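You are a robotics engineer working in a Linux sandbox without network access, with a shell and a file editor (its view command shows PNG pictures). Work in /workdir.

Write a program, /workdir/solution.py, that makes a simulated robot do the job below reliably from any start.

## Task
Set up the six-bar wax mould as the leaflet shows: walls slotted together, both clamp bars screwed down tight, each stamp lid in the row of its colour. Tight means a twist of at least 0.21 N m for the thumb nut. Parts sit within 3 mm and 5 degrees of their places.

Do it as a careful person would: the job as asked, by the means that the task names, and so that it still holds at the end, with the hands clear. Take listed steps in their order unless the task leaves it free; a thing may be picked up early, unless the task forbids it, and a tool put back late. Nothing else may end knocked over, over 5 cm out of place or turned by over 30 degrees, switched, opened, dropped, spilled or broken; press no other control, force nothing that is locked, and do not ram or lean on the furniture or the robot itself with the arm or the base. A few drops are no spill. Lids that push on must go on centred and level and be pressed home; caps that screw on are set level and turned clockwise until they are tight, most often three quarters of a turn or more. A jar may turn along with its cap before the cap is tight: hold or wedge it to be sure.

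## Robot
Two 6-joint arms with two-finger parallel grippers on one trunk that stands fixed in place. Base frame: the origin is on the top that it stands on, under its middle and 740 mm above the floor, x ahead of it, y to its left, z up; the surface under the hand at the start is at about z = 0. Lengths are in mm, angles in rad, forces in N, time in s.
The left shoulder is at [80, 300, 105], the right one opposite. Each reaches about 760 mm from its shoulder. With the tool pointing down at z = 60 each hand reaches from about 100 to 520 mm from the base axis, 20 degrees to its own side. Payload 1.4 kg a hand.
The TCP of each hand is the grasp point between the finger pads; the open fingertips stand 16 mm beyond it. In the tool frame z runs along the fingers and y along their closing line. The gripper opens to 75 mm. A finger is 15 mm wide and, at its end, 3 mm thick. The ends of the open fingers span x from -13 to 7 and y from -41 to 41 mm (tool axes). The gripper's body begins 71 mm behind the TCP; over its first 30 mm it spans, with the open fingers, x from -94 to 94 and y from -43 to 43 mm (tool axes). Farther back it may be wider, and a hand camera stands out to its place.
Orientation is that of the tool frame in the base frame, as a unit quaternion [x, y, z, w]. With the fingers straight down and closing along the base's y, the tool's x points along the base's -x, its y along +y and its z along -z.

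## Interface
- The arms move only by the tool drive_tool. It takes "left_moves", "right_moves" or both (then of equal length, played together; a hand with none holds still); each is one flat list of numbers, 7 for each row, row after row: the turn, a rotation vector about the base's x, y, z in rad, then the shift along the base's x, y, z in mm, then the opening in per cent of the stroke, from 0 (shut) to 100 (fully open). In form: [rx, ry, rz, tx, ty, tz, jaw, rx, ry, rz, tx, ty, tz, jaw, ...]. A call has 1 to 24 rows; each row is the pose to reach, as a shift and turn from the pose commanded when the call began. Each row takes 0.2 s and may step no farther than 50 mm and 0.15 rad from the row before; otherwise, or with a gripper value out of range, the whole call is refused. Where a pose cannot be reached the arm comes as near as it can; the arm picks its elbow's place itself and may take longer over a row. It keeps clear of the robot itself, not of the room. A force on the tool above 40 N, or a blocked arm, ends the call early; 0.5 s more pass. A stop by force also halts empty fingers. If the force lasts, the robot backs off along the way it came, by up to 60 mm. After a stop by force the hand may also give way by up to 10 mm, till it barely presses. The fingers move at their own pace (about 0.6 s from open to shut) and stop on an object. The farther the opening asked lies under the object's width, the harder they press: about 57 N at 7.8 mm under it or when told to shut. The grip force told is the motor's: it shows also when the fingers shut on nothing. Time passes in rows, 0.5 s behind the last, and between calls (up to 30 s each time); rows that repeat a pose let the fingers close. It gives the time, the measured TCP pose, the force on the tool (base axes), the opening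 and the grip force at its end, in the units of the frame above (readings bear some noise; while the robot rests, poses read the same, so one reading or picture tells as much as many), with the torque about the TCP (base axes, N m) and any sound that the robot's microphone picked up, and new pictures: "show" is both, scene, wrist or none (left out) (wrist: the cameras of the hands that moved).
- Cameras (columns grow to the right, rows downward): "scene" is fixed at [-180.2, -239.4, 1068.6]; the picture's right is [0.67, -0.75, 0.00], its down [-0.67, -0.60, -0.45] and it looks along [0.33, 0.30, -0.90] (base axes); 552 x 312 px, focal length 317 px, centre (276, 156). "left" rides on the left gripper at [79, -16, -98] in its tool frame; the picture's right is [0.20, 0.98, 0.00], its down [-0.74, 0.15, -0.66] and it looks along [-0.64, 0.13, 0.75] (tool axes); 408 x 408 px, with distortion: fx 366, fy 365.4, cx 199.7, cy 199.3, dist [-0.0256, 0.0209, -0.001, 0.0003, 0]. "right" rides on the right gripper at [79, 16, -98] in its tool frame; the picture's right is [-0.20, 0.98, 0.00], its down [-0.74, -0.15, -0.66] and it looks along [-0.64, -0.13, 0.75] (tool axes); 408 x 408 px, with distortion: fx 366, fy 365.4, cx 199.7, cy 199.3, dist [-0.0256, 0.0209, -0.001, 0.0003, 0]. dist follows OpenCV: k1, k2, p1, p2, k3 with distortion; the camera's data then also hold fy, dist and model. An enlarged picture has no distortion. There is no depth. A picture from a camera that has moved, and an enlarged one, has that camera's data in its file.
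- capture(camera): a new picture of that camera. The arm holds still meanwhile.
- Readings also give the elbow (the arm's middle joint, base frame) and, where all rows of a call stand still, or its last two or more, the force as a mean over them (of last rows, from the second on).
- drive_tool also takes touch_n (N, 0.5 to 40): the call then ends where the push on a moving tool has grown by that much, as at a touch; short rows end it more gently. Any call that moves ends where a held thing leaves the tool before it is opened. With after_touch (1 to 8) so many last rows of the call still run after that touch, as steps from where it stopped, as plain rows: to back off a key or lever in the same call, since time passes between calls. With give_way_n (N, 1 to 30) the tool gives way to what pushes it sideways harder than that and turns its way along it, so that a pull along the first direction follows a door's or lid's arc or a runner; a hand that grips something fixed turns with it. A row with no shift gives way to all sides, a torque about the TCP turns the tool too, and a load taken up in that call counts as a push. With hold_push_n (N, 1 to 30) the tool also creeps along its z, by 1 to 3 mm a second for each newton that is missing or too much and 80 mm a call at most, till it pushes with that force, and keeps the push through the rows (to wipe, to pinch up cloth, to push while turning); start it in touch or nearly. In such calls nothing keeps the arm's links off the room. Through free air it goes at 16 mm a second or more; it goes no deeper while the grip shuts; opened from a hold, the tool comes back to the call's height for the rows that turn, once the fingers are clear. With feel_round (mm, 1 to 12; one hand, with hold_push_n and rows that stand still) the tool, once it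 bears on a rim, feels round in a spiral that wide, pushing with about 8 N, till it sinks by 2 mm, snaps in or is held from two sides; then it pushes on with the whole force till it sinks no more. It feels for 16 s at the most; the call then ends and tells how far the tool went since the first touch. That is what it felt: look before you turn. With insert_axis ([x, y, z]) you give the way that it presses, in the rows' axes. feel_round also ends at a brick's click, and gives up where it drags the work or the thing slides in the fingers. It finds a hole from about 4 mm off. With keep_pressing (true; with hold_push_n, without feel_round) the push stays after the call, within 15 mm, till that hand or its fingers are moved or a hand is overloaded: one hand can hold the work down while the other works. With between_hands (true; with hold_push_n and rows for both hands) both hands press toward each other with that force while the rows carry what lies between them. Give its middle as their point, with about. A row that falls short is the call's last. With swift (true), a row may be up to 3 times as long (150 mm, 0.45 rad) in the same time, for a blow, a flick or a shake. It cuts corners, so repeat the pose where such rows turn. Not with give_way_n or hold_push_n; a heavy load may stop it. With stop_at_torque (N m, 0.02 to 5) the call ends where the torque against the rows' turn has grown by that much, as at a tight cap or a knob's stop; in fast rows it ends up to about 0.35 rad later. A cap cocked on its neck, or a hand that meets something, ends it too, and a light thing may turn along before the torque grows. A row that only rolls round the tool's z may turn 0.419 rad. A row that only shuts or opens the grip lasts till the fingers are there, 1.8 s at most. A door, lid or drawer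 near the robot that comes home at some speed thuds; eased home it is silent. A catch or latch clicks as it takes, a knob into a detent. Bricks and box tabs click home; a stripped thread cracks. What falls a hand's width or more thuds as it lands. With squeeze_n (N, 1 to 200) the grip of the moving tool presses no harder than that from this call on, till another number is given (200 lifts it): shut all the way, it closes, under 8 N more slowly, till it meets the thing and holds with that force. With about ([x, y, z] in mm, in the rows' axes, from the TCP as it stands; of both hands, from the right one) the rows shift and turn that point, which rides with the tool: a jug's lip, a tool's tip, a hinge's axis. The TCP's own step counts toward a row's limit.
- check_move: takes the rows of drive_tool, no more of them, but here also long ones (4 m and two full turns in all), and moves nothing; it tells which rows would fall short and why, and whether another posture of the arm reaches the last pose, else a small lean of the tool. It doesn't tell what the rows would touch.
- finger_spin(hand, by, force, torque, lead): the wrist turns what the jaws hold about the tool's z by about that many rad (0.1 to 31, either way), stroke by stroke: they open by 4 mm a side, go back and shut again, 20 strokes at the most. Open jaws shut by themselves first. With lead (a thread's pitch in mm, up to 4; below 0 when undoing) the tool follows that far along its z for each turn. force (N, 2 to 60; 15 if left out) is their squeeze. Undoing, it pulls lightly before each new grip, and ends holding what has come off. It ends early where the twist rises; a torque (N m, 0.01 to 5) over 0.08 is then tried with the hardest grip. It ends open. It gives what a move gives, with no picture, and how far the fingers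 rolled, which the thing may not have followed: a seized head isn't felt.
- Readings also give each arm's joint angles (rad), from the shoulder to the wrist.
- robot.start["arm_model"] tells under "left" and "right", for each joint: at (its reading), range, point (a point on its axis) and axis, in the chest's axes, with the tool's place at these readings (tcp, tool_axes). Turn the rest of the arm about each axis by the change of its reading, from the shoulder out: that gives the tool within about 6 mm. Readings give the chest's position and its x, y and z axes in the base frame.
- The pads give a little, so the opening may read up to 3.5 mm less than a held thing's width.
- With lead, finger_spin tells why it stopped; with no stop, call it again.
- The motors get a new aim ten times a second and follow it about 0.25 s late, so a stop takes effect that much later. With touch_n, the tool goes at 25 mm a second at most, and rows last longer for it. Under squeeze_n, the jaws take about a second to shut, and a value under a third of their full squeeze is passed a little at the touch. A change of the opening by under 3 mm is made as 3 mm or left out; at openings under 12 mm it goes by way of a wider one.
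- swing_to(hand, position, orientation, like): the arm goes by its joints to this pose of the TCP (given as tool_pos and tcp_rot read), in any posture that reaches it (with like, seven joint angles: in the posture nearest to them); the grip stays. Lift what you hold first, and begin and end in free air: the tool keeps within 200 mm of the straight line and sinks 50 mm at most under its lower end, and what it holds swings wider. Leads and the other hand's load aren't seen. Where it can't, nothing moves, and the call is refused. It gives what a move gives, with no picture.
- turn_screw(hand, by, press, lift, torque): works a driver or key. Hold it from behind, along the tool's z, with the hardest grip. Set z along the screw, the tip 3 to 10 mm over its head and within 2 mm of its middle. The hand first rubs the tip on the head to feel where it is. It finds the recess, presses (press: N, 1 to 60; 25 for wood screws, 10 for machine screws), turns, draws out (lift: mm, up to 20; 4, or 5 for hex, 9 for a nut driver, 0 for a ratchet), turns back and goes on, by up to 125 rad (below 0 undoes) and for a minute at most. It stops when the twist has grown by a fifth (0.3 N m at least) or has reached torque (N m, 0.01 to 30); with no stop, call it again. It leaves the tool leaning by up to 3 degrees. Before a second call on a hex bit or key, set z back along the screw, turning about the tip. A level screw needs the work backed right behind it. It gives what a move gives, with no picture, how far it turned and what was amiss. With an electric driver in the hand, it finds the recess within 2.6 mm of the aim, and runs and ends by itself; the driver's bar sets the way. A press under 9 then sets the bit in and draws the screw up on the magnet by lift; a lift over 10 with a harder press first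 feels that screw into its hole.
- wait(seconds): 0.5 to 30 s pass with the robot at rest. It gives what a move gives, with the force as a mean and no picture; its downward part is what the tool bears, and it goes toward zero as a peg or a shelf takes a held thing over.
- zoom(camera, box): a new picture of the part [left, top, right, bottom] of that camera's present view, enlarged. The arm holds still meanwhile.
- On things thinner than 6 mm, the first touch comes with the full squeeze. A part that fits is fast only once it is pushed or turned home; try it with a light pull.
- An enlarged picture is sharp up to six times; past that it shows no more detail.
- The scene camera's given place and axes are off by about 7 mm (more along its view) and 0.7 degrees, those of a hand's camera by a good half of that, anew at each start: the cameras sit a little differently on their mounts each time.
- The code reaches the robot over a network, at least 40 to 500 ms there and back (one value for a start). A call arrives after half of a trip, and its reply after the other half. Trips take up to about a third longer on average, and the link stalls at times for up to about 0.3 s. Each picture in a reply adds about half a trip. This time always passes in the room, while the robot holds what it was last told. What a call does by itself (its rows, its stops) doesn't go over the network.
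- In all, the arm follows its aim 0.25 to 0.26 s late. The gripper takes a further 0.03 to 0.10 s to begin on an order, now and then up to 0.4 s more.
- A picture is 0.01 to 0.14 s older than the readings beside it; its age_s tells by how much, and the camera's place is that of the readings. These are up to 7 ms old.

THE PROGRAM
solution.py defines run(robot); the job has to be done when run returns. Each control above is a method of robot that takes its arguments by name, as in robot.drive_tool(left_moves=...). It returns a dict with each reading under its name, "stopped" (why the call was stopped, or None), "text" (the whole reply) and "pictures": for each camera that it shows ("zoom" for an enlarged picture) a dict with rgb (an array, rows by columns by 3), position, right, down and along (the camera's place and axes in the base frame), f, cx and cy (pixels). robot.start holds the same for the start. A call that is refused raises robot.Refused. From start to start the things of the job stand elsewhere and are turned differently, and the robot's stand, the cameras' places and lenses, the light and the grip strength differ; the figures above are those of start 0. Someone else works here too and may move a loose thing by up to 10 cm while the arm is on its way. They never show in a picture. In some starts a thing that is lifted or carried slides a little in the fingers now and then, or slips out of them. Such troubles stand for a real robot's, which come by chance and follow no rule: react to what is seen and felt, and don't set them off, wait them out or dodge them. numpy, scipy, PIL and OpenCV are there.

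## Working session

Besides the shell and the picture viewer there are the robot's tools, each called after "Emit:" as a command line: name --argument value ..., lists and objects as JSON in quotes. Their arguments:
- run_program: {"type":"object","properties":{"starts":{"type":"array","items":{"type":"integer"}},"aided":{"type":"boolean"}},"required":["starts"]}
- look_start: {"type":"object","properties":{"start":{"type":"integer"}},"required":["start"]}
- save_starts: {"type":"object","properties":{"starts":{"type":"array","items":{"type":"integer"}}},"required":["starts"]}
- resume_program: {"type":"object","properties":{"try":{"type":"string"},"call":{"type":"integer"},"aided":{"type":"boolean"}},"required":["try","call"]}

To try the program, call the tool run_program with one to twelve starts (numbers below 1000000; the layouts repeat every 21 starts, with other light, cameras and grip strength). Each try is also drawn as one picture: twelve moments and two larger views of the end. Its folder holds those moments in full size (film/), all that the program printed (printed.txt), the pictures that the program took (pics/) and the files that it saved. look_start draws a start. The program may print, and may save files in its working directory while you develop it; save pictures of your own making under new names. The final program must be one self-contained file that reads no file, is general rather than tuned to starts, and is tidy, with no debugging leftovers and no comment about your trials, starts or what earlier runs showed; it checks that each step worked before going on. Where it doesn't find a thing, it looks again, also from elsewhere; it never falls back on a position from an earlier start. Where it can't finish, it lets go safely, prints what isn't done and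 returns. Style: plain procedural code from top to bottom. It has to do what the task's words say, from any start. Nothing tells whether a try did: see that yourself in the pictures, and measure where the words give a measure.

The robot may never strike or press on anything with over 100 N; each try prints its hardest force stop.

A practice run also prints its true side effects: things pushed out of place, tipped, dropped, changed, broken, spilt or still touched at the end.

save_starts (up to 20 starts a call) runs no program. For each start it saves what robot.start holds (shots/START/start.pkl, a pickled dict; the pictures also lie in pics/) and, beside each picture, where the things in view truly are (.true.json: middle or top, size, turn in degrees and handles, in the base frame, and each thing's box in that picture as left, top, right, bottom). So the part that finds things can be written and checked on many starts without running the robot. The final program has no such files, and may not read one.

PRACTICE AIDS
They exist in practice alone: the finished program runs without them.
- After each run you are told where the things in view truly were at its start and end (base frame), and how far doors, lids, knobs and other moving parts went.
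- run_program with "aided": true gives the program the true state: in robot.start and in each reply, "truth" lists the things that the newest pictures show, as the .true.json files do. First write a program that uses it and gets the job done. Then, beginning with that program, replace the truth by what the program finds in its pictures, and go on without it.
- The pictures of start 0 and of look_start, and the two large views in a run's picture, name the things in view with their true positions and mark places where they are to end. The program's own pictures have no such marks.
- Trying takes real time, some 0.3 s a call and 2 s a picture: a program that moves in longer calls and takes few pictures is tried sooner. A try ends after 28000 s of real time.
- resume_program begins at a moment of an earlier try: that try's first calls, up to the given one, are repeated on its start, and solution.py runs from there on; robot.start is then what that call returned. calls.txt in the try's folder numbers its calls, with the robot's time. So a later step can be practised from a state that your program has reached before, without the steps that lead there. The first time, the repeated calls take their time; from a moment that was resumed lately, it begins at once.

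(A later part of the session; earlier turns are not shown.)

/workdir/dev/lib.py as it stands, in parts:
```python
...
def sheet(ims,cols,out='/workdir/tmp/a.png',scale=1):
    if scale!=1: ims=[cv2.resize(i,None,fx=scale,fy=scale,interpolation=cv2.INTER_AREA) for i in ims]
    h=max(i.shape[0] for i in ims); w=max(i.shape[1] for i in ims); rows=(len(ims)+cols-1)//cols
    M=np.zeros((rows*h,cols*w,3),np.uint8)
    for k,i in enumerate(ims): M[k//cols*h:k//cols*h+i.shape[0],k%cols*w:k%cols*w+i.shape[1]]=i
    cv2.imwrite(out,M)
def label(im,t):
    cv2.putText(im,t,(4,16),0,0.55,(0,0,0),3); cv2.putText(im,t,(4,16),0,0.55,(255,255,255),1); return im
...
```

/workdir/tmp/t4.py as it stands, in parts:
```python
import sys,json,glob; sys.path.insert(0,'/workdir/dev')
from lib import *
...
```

View /workdir/tmp/a.png

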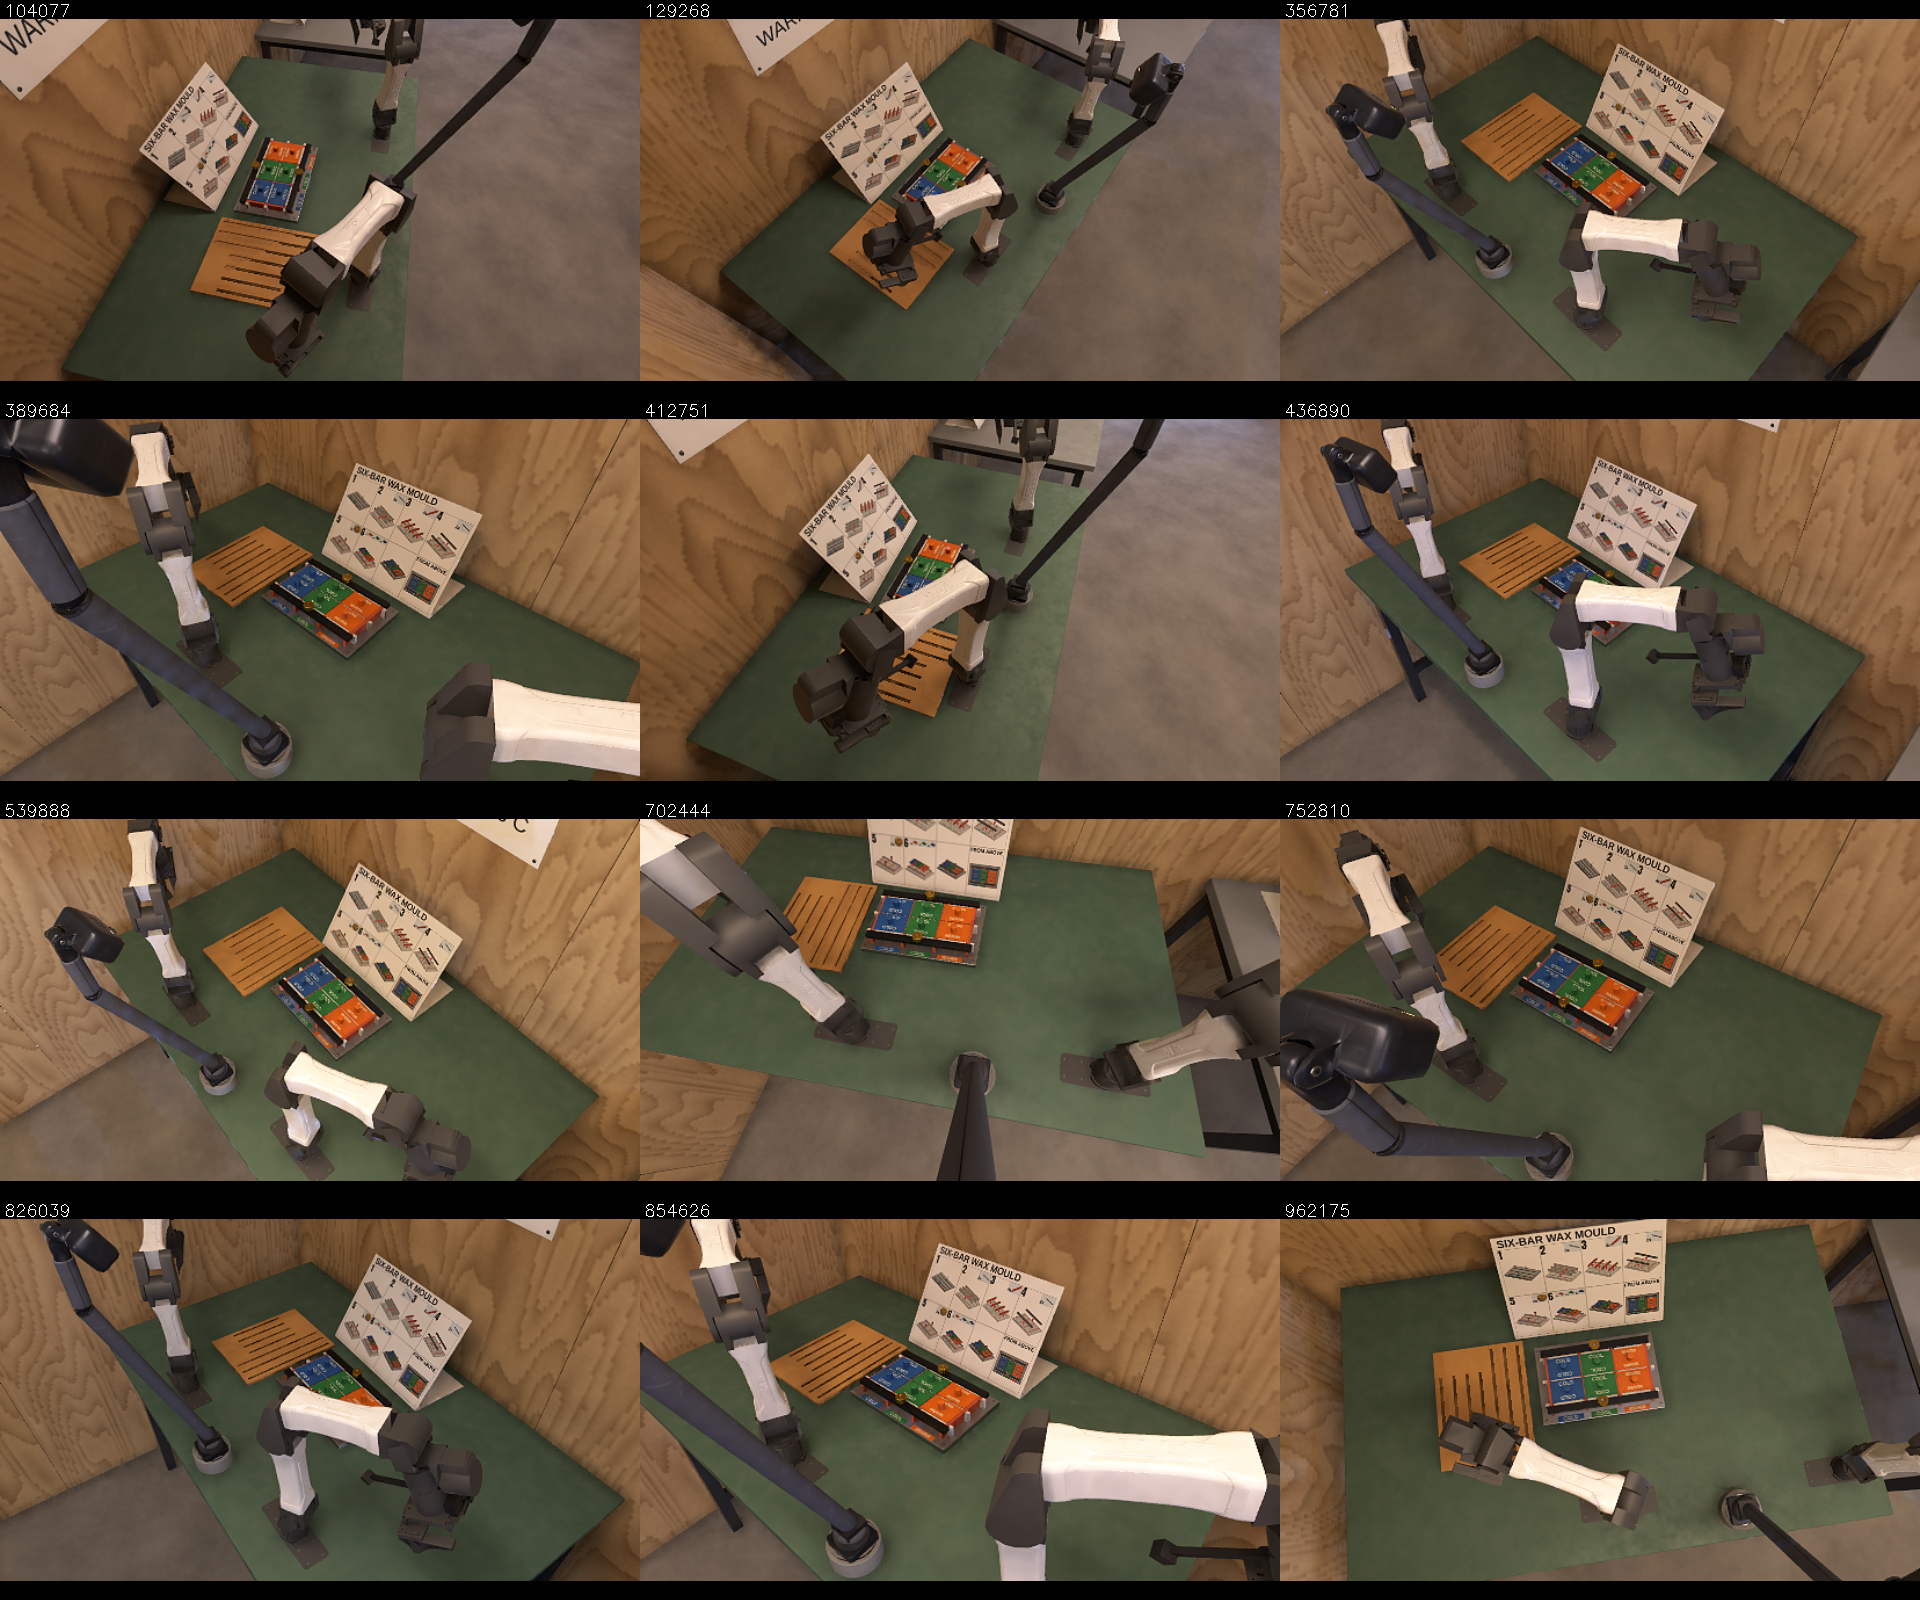

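```bash
cd /workdir && cat > tmp/t5.py <<'EOF'
import sys,glob; sys.path.insert(0,'/workdir/dev')
from lib import *
ims=[]
for s,n in ((104077,221),(129268,234),(129268,725),(129268,1940),(356781,235),(436890,524),(436890,543),(826039,1521),(826039,1925),(854626,455)):
    names=sorted([f for f in glob.glob('runs/090_start%d/pics/*.png'%s) if 'scene' not in f],key=lambda f:int(f.split('/')[-1].split('_')[0]))
    k=[int(f.split('/')[-1].split('_')[0]) for f in names].index(n)
    for f in names[k+2:k+6]: ims.append(label(cv2.resize(cv2.imread(f),(230,230),interpolation=cv2.INTER_AREA),'%d %s'%(s,f.split('/')[-1][:-4])))
sheet(ims,8)
EOF
python3 tmp/t5.py
```

```text
(no output)
```

View /workdir/tmp/a.png

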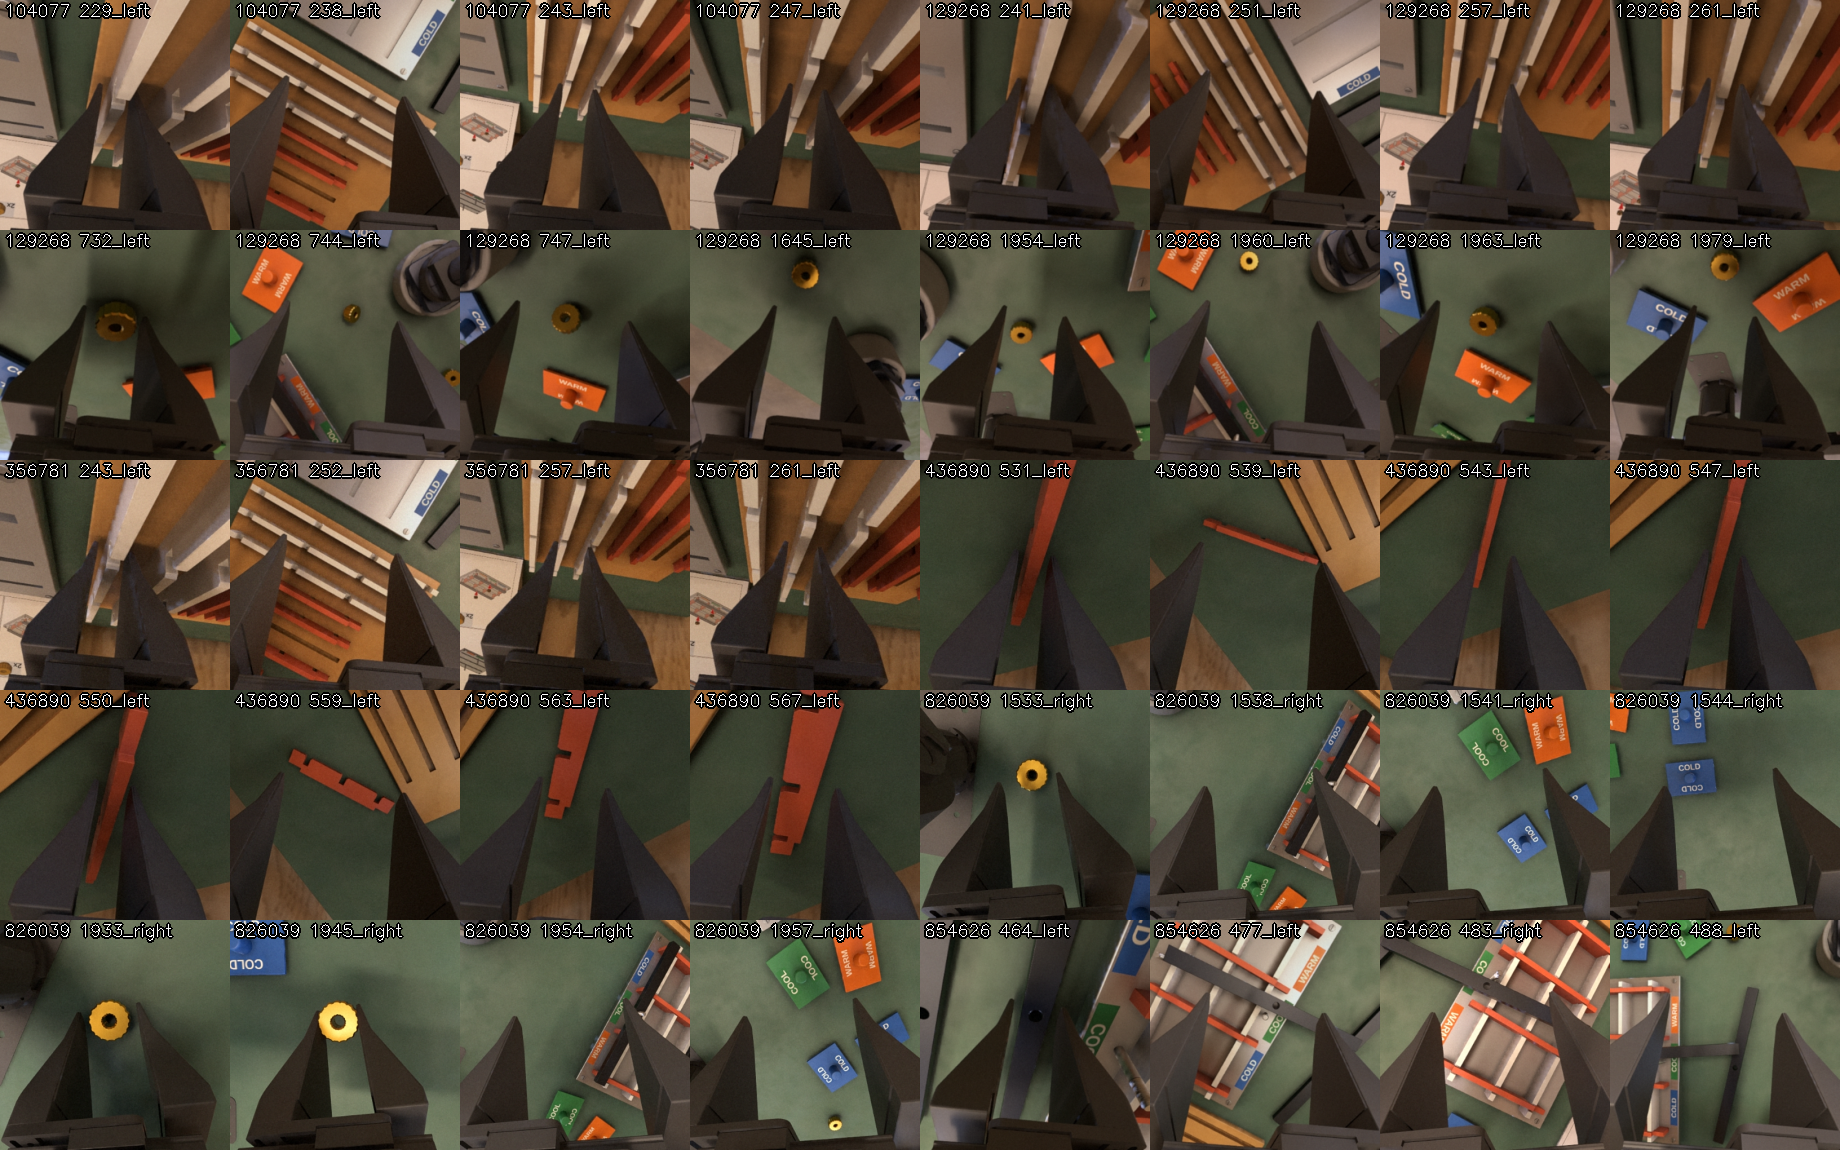

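```bash
cd /workdir && cat > tmp/t6.py <<'EOF'
import sys,glob; sys.path.insert(0,'/workdir/dev')
from lib import *
ims=[]
names=sorted([f for f in glob.glob('runs/090_start826039/pics/*.png') if 'scene' not in f],key=lambda f:int(f.split('/')[-1].split('_')[0]))
for f in names:
    n=int(f.split('/')[-1].split('_')[0])
    if 870<=n<=2010: ims.append(label(cv2.resize(cv2.imread(f),(200,200),interpolation=cv2.INTER_AREA),f.split('/')[-1][:-4]))
sheet(ims,9)
EOF
python3 tmp/t6.py; sed -n 1,60p solution.py
```

```text
"""Sets up the six-bar wax mould: walls, clamp bars, thumb nuts, stamp lids.

Every part is found by fitting a model of its edges to the pictures. A held part and the mould
are fitted in the same picture of the hand's camera, and the hand is moved by their difference.
Lengths are in mm; a pose is a 4 x 4 matrix in the base frame.
"""
from functools import cache, partial
from itertools import chain, islice, product

import cv2
import numpy as np
from scipy.linalg import block_diag
from scipy.ndimage import gaussian_filter1d
from scipy.optimize import linear_sum_assignment
from scipy.spatial import ConvexHull
from scipy.spatial.transform import Rotation

DEG = np.pi / 180
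UP = np.array([0.0, 0.0, 1.0])


# ---------------------------------------------------------------- poses

def pose(shift=(0, 0, 0), turn=(0, 0, 0)):
    T = np.eye(4)
    T[:3, :3] = Rotation.from_rotvec(turn).as_matrix()
    T[:3, 3] = shift
    return T


def flat(x, y, z=0.0, yaw=0.0):
    return pose((x, y, z), (0, 0, yaw))


def inverse(T):
    S = np.eye(4)
    S[:3, :3] = T[:3, :3].T
    S[:3, 3] = -T[:3, :3].T @ T[:3, 3]
    return S


def carry(T, points):
    return np.asarray(points, float) @ T[:3, :3].T + T[:3, 3]


def nudge(T, twist):
    """Shifts T and turns it about its own origin, both in base axes."""
    S = pose(T[:3, 3] + twist[:3], twist[3:])
    S[:3, :3] = S[:3, :3] @ T[:3, :3]
    return S


def gap(A, B):
    """The twist that takes A to B."""
    turn = Rotation.from_matrix(B[:3, :3] @ A[:3, :3].T).as_rotvec()
    return np.concatenate([B[:3, 3] - A[:3, 3], turn])


def raised(T, height, way=UP):
    return pose(height * way) @ T
```

View /workdir/tmp/a.png

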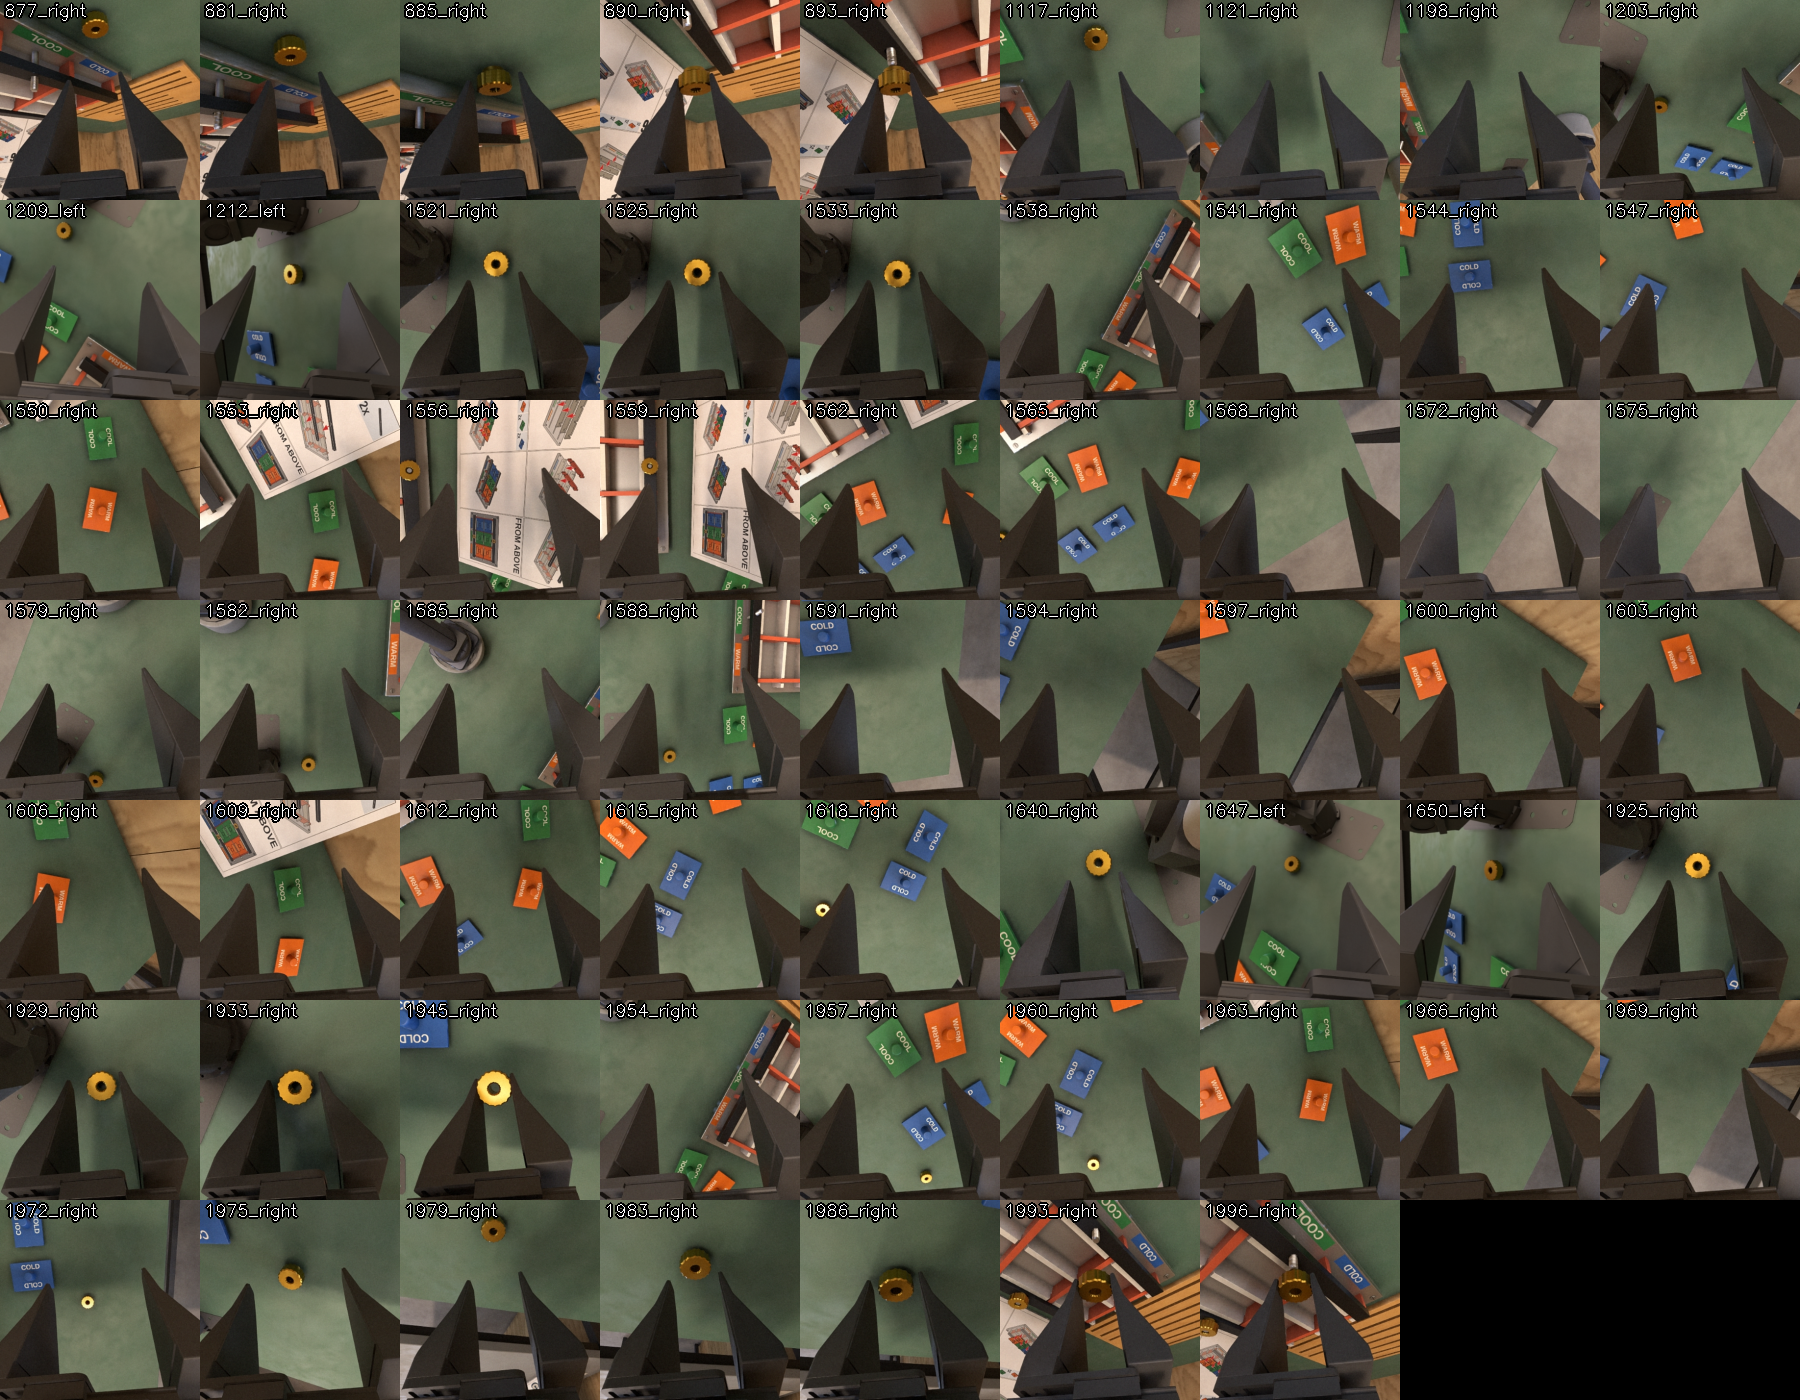

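```bash
cd /workdir && cmp solution.py tmp/final_090.py && cmp solution.py runs/090_start104077/solution.py && echo "identical to the tried file"; python3 -m py_compile solution.py && echo compiles; grep -n "open(\|print(\|truth\|pickle\|import os\|import sys\|note_\|TODO\|sleep" solution.py; grep -n "^ *#" solution.py | grep -v -- "-----" | cut -c1-150
```

```text
identical to the tried file
compiles
2176:        print("The robot refused a call:", refusal)
2183:    print("Not in place: " + ", ".join(left) if left else "The mould is set up.")
409:# A part that has fallen over counts as a kind of its own; this gives the part, and its pose in that kind's frame.
420:# The least turn about the upright, in degrees, after which a kind looks the same.
423:# The width of each kind between the pads.
999:# A hue is the pair log(red / green), log(blue / green).
1007:# For each kind, the sorts that it comes in, each with the colours that it may show.
1013:# What the rack may hide of a wall's foot.
1145:# How well the edges, the colours and the two together must agree for a sighting to count.
1152:# The turns in degrees from which a part that lies on others is fitted.
1426:# How a fallen part is turned before it is let go, so that it topples over toward upright.
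```

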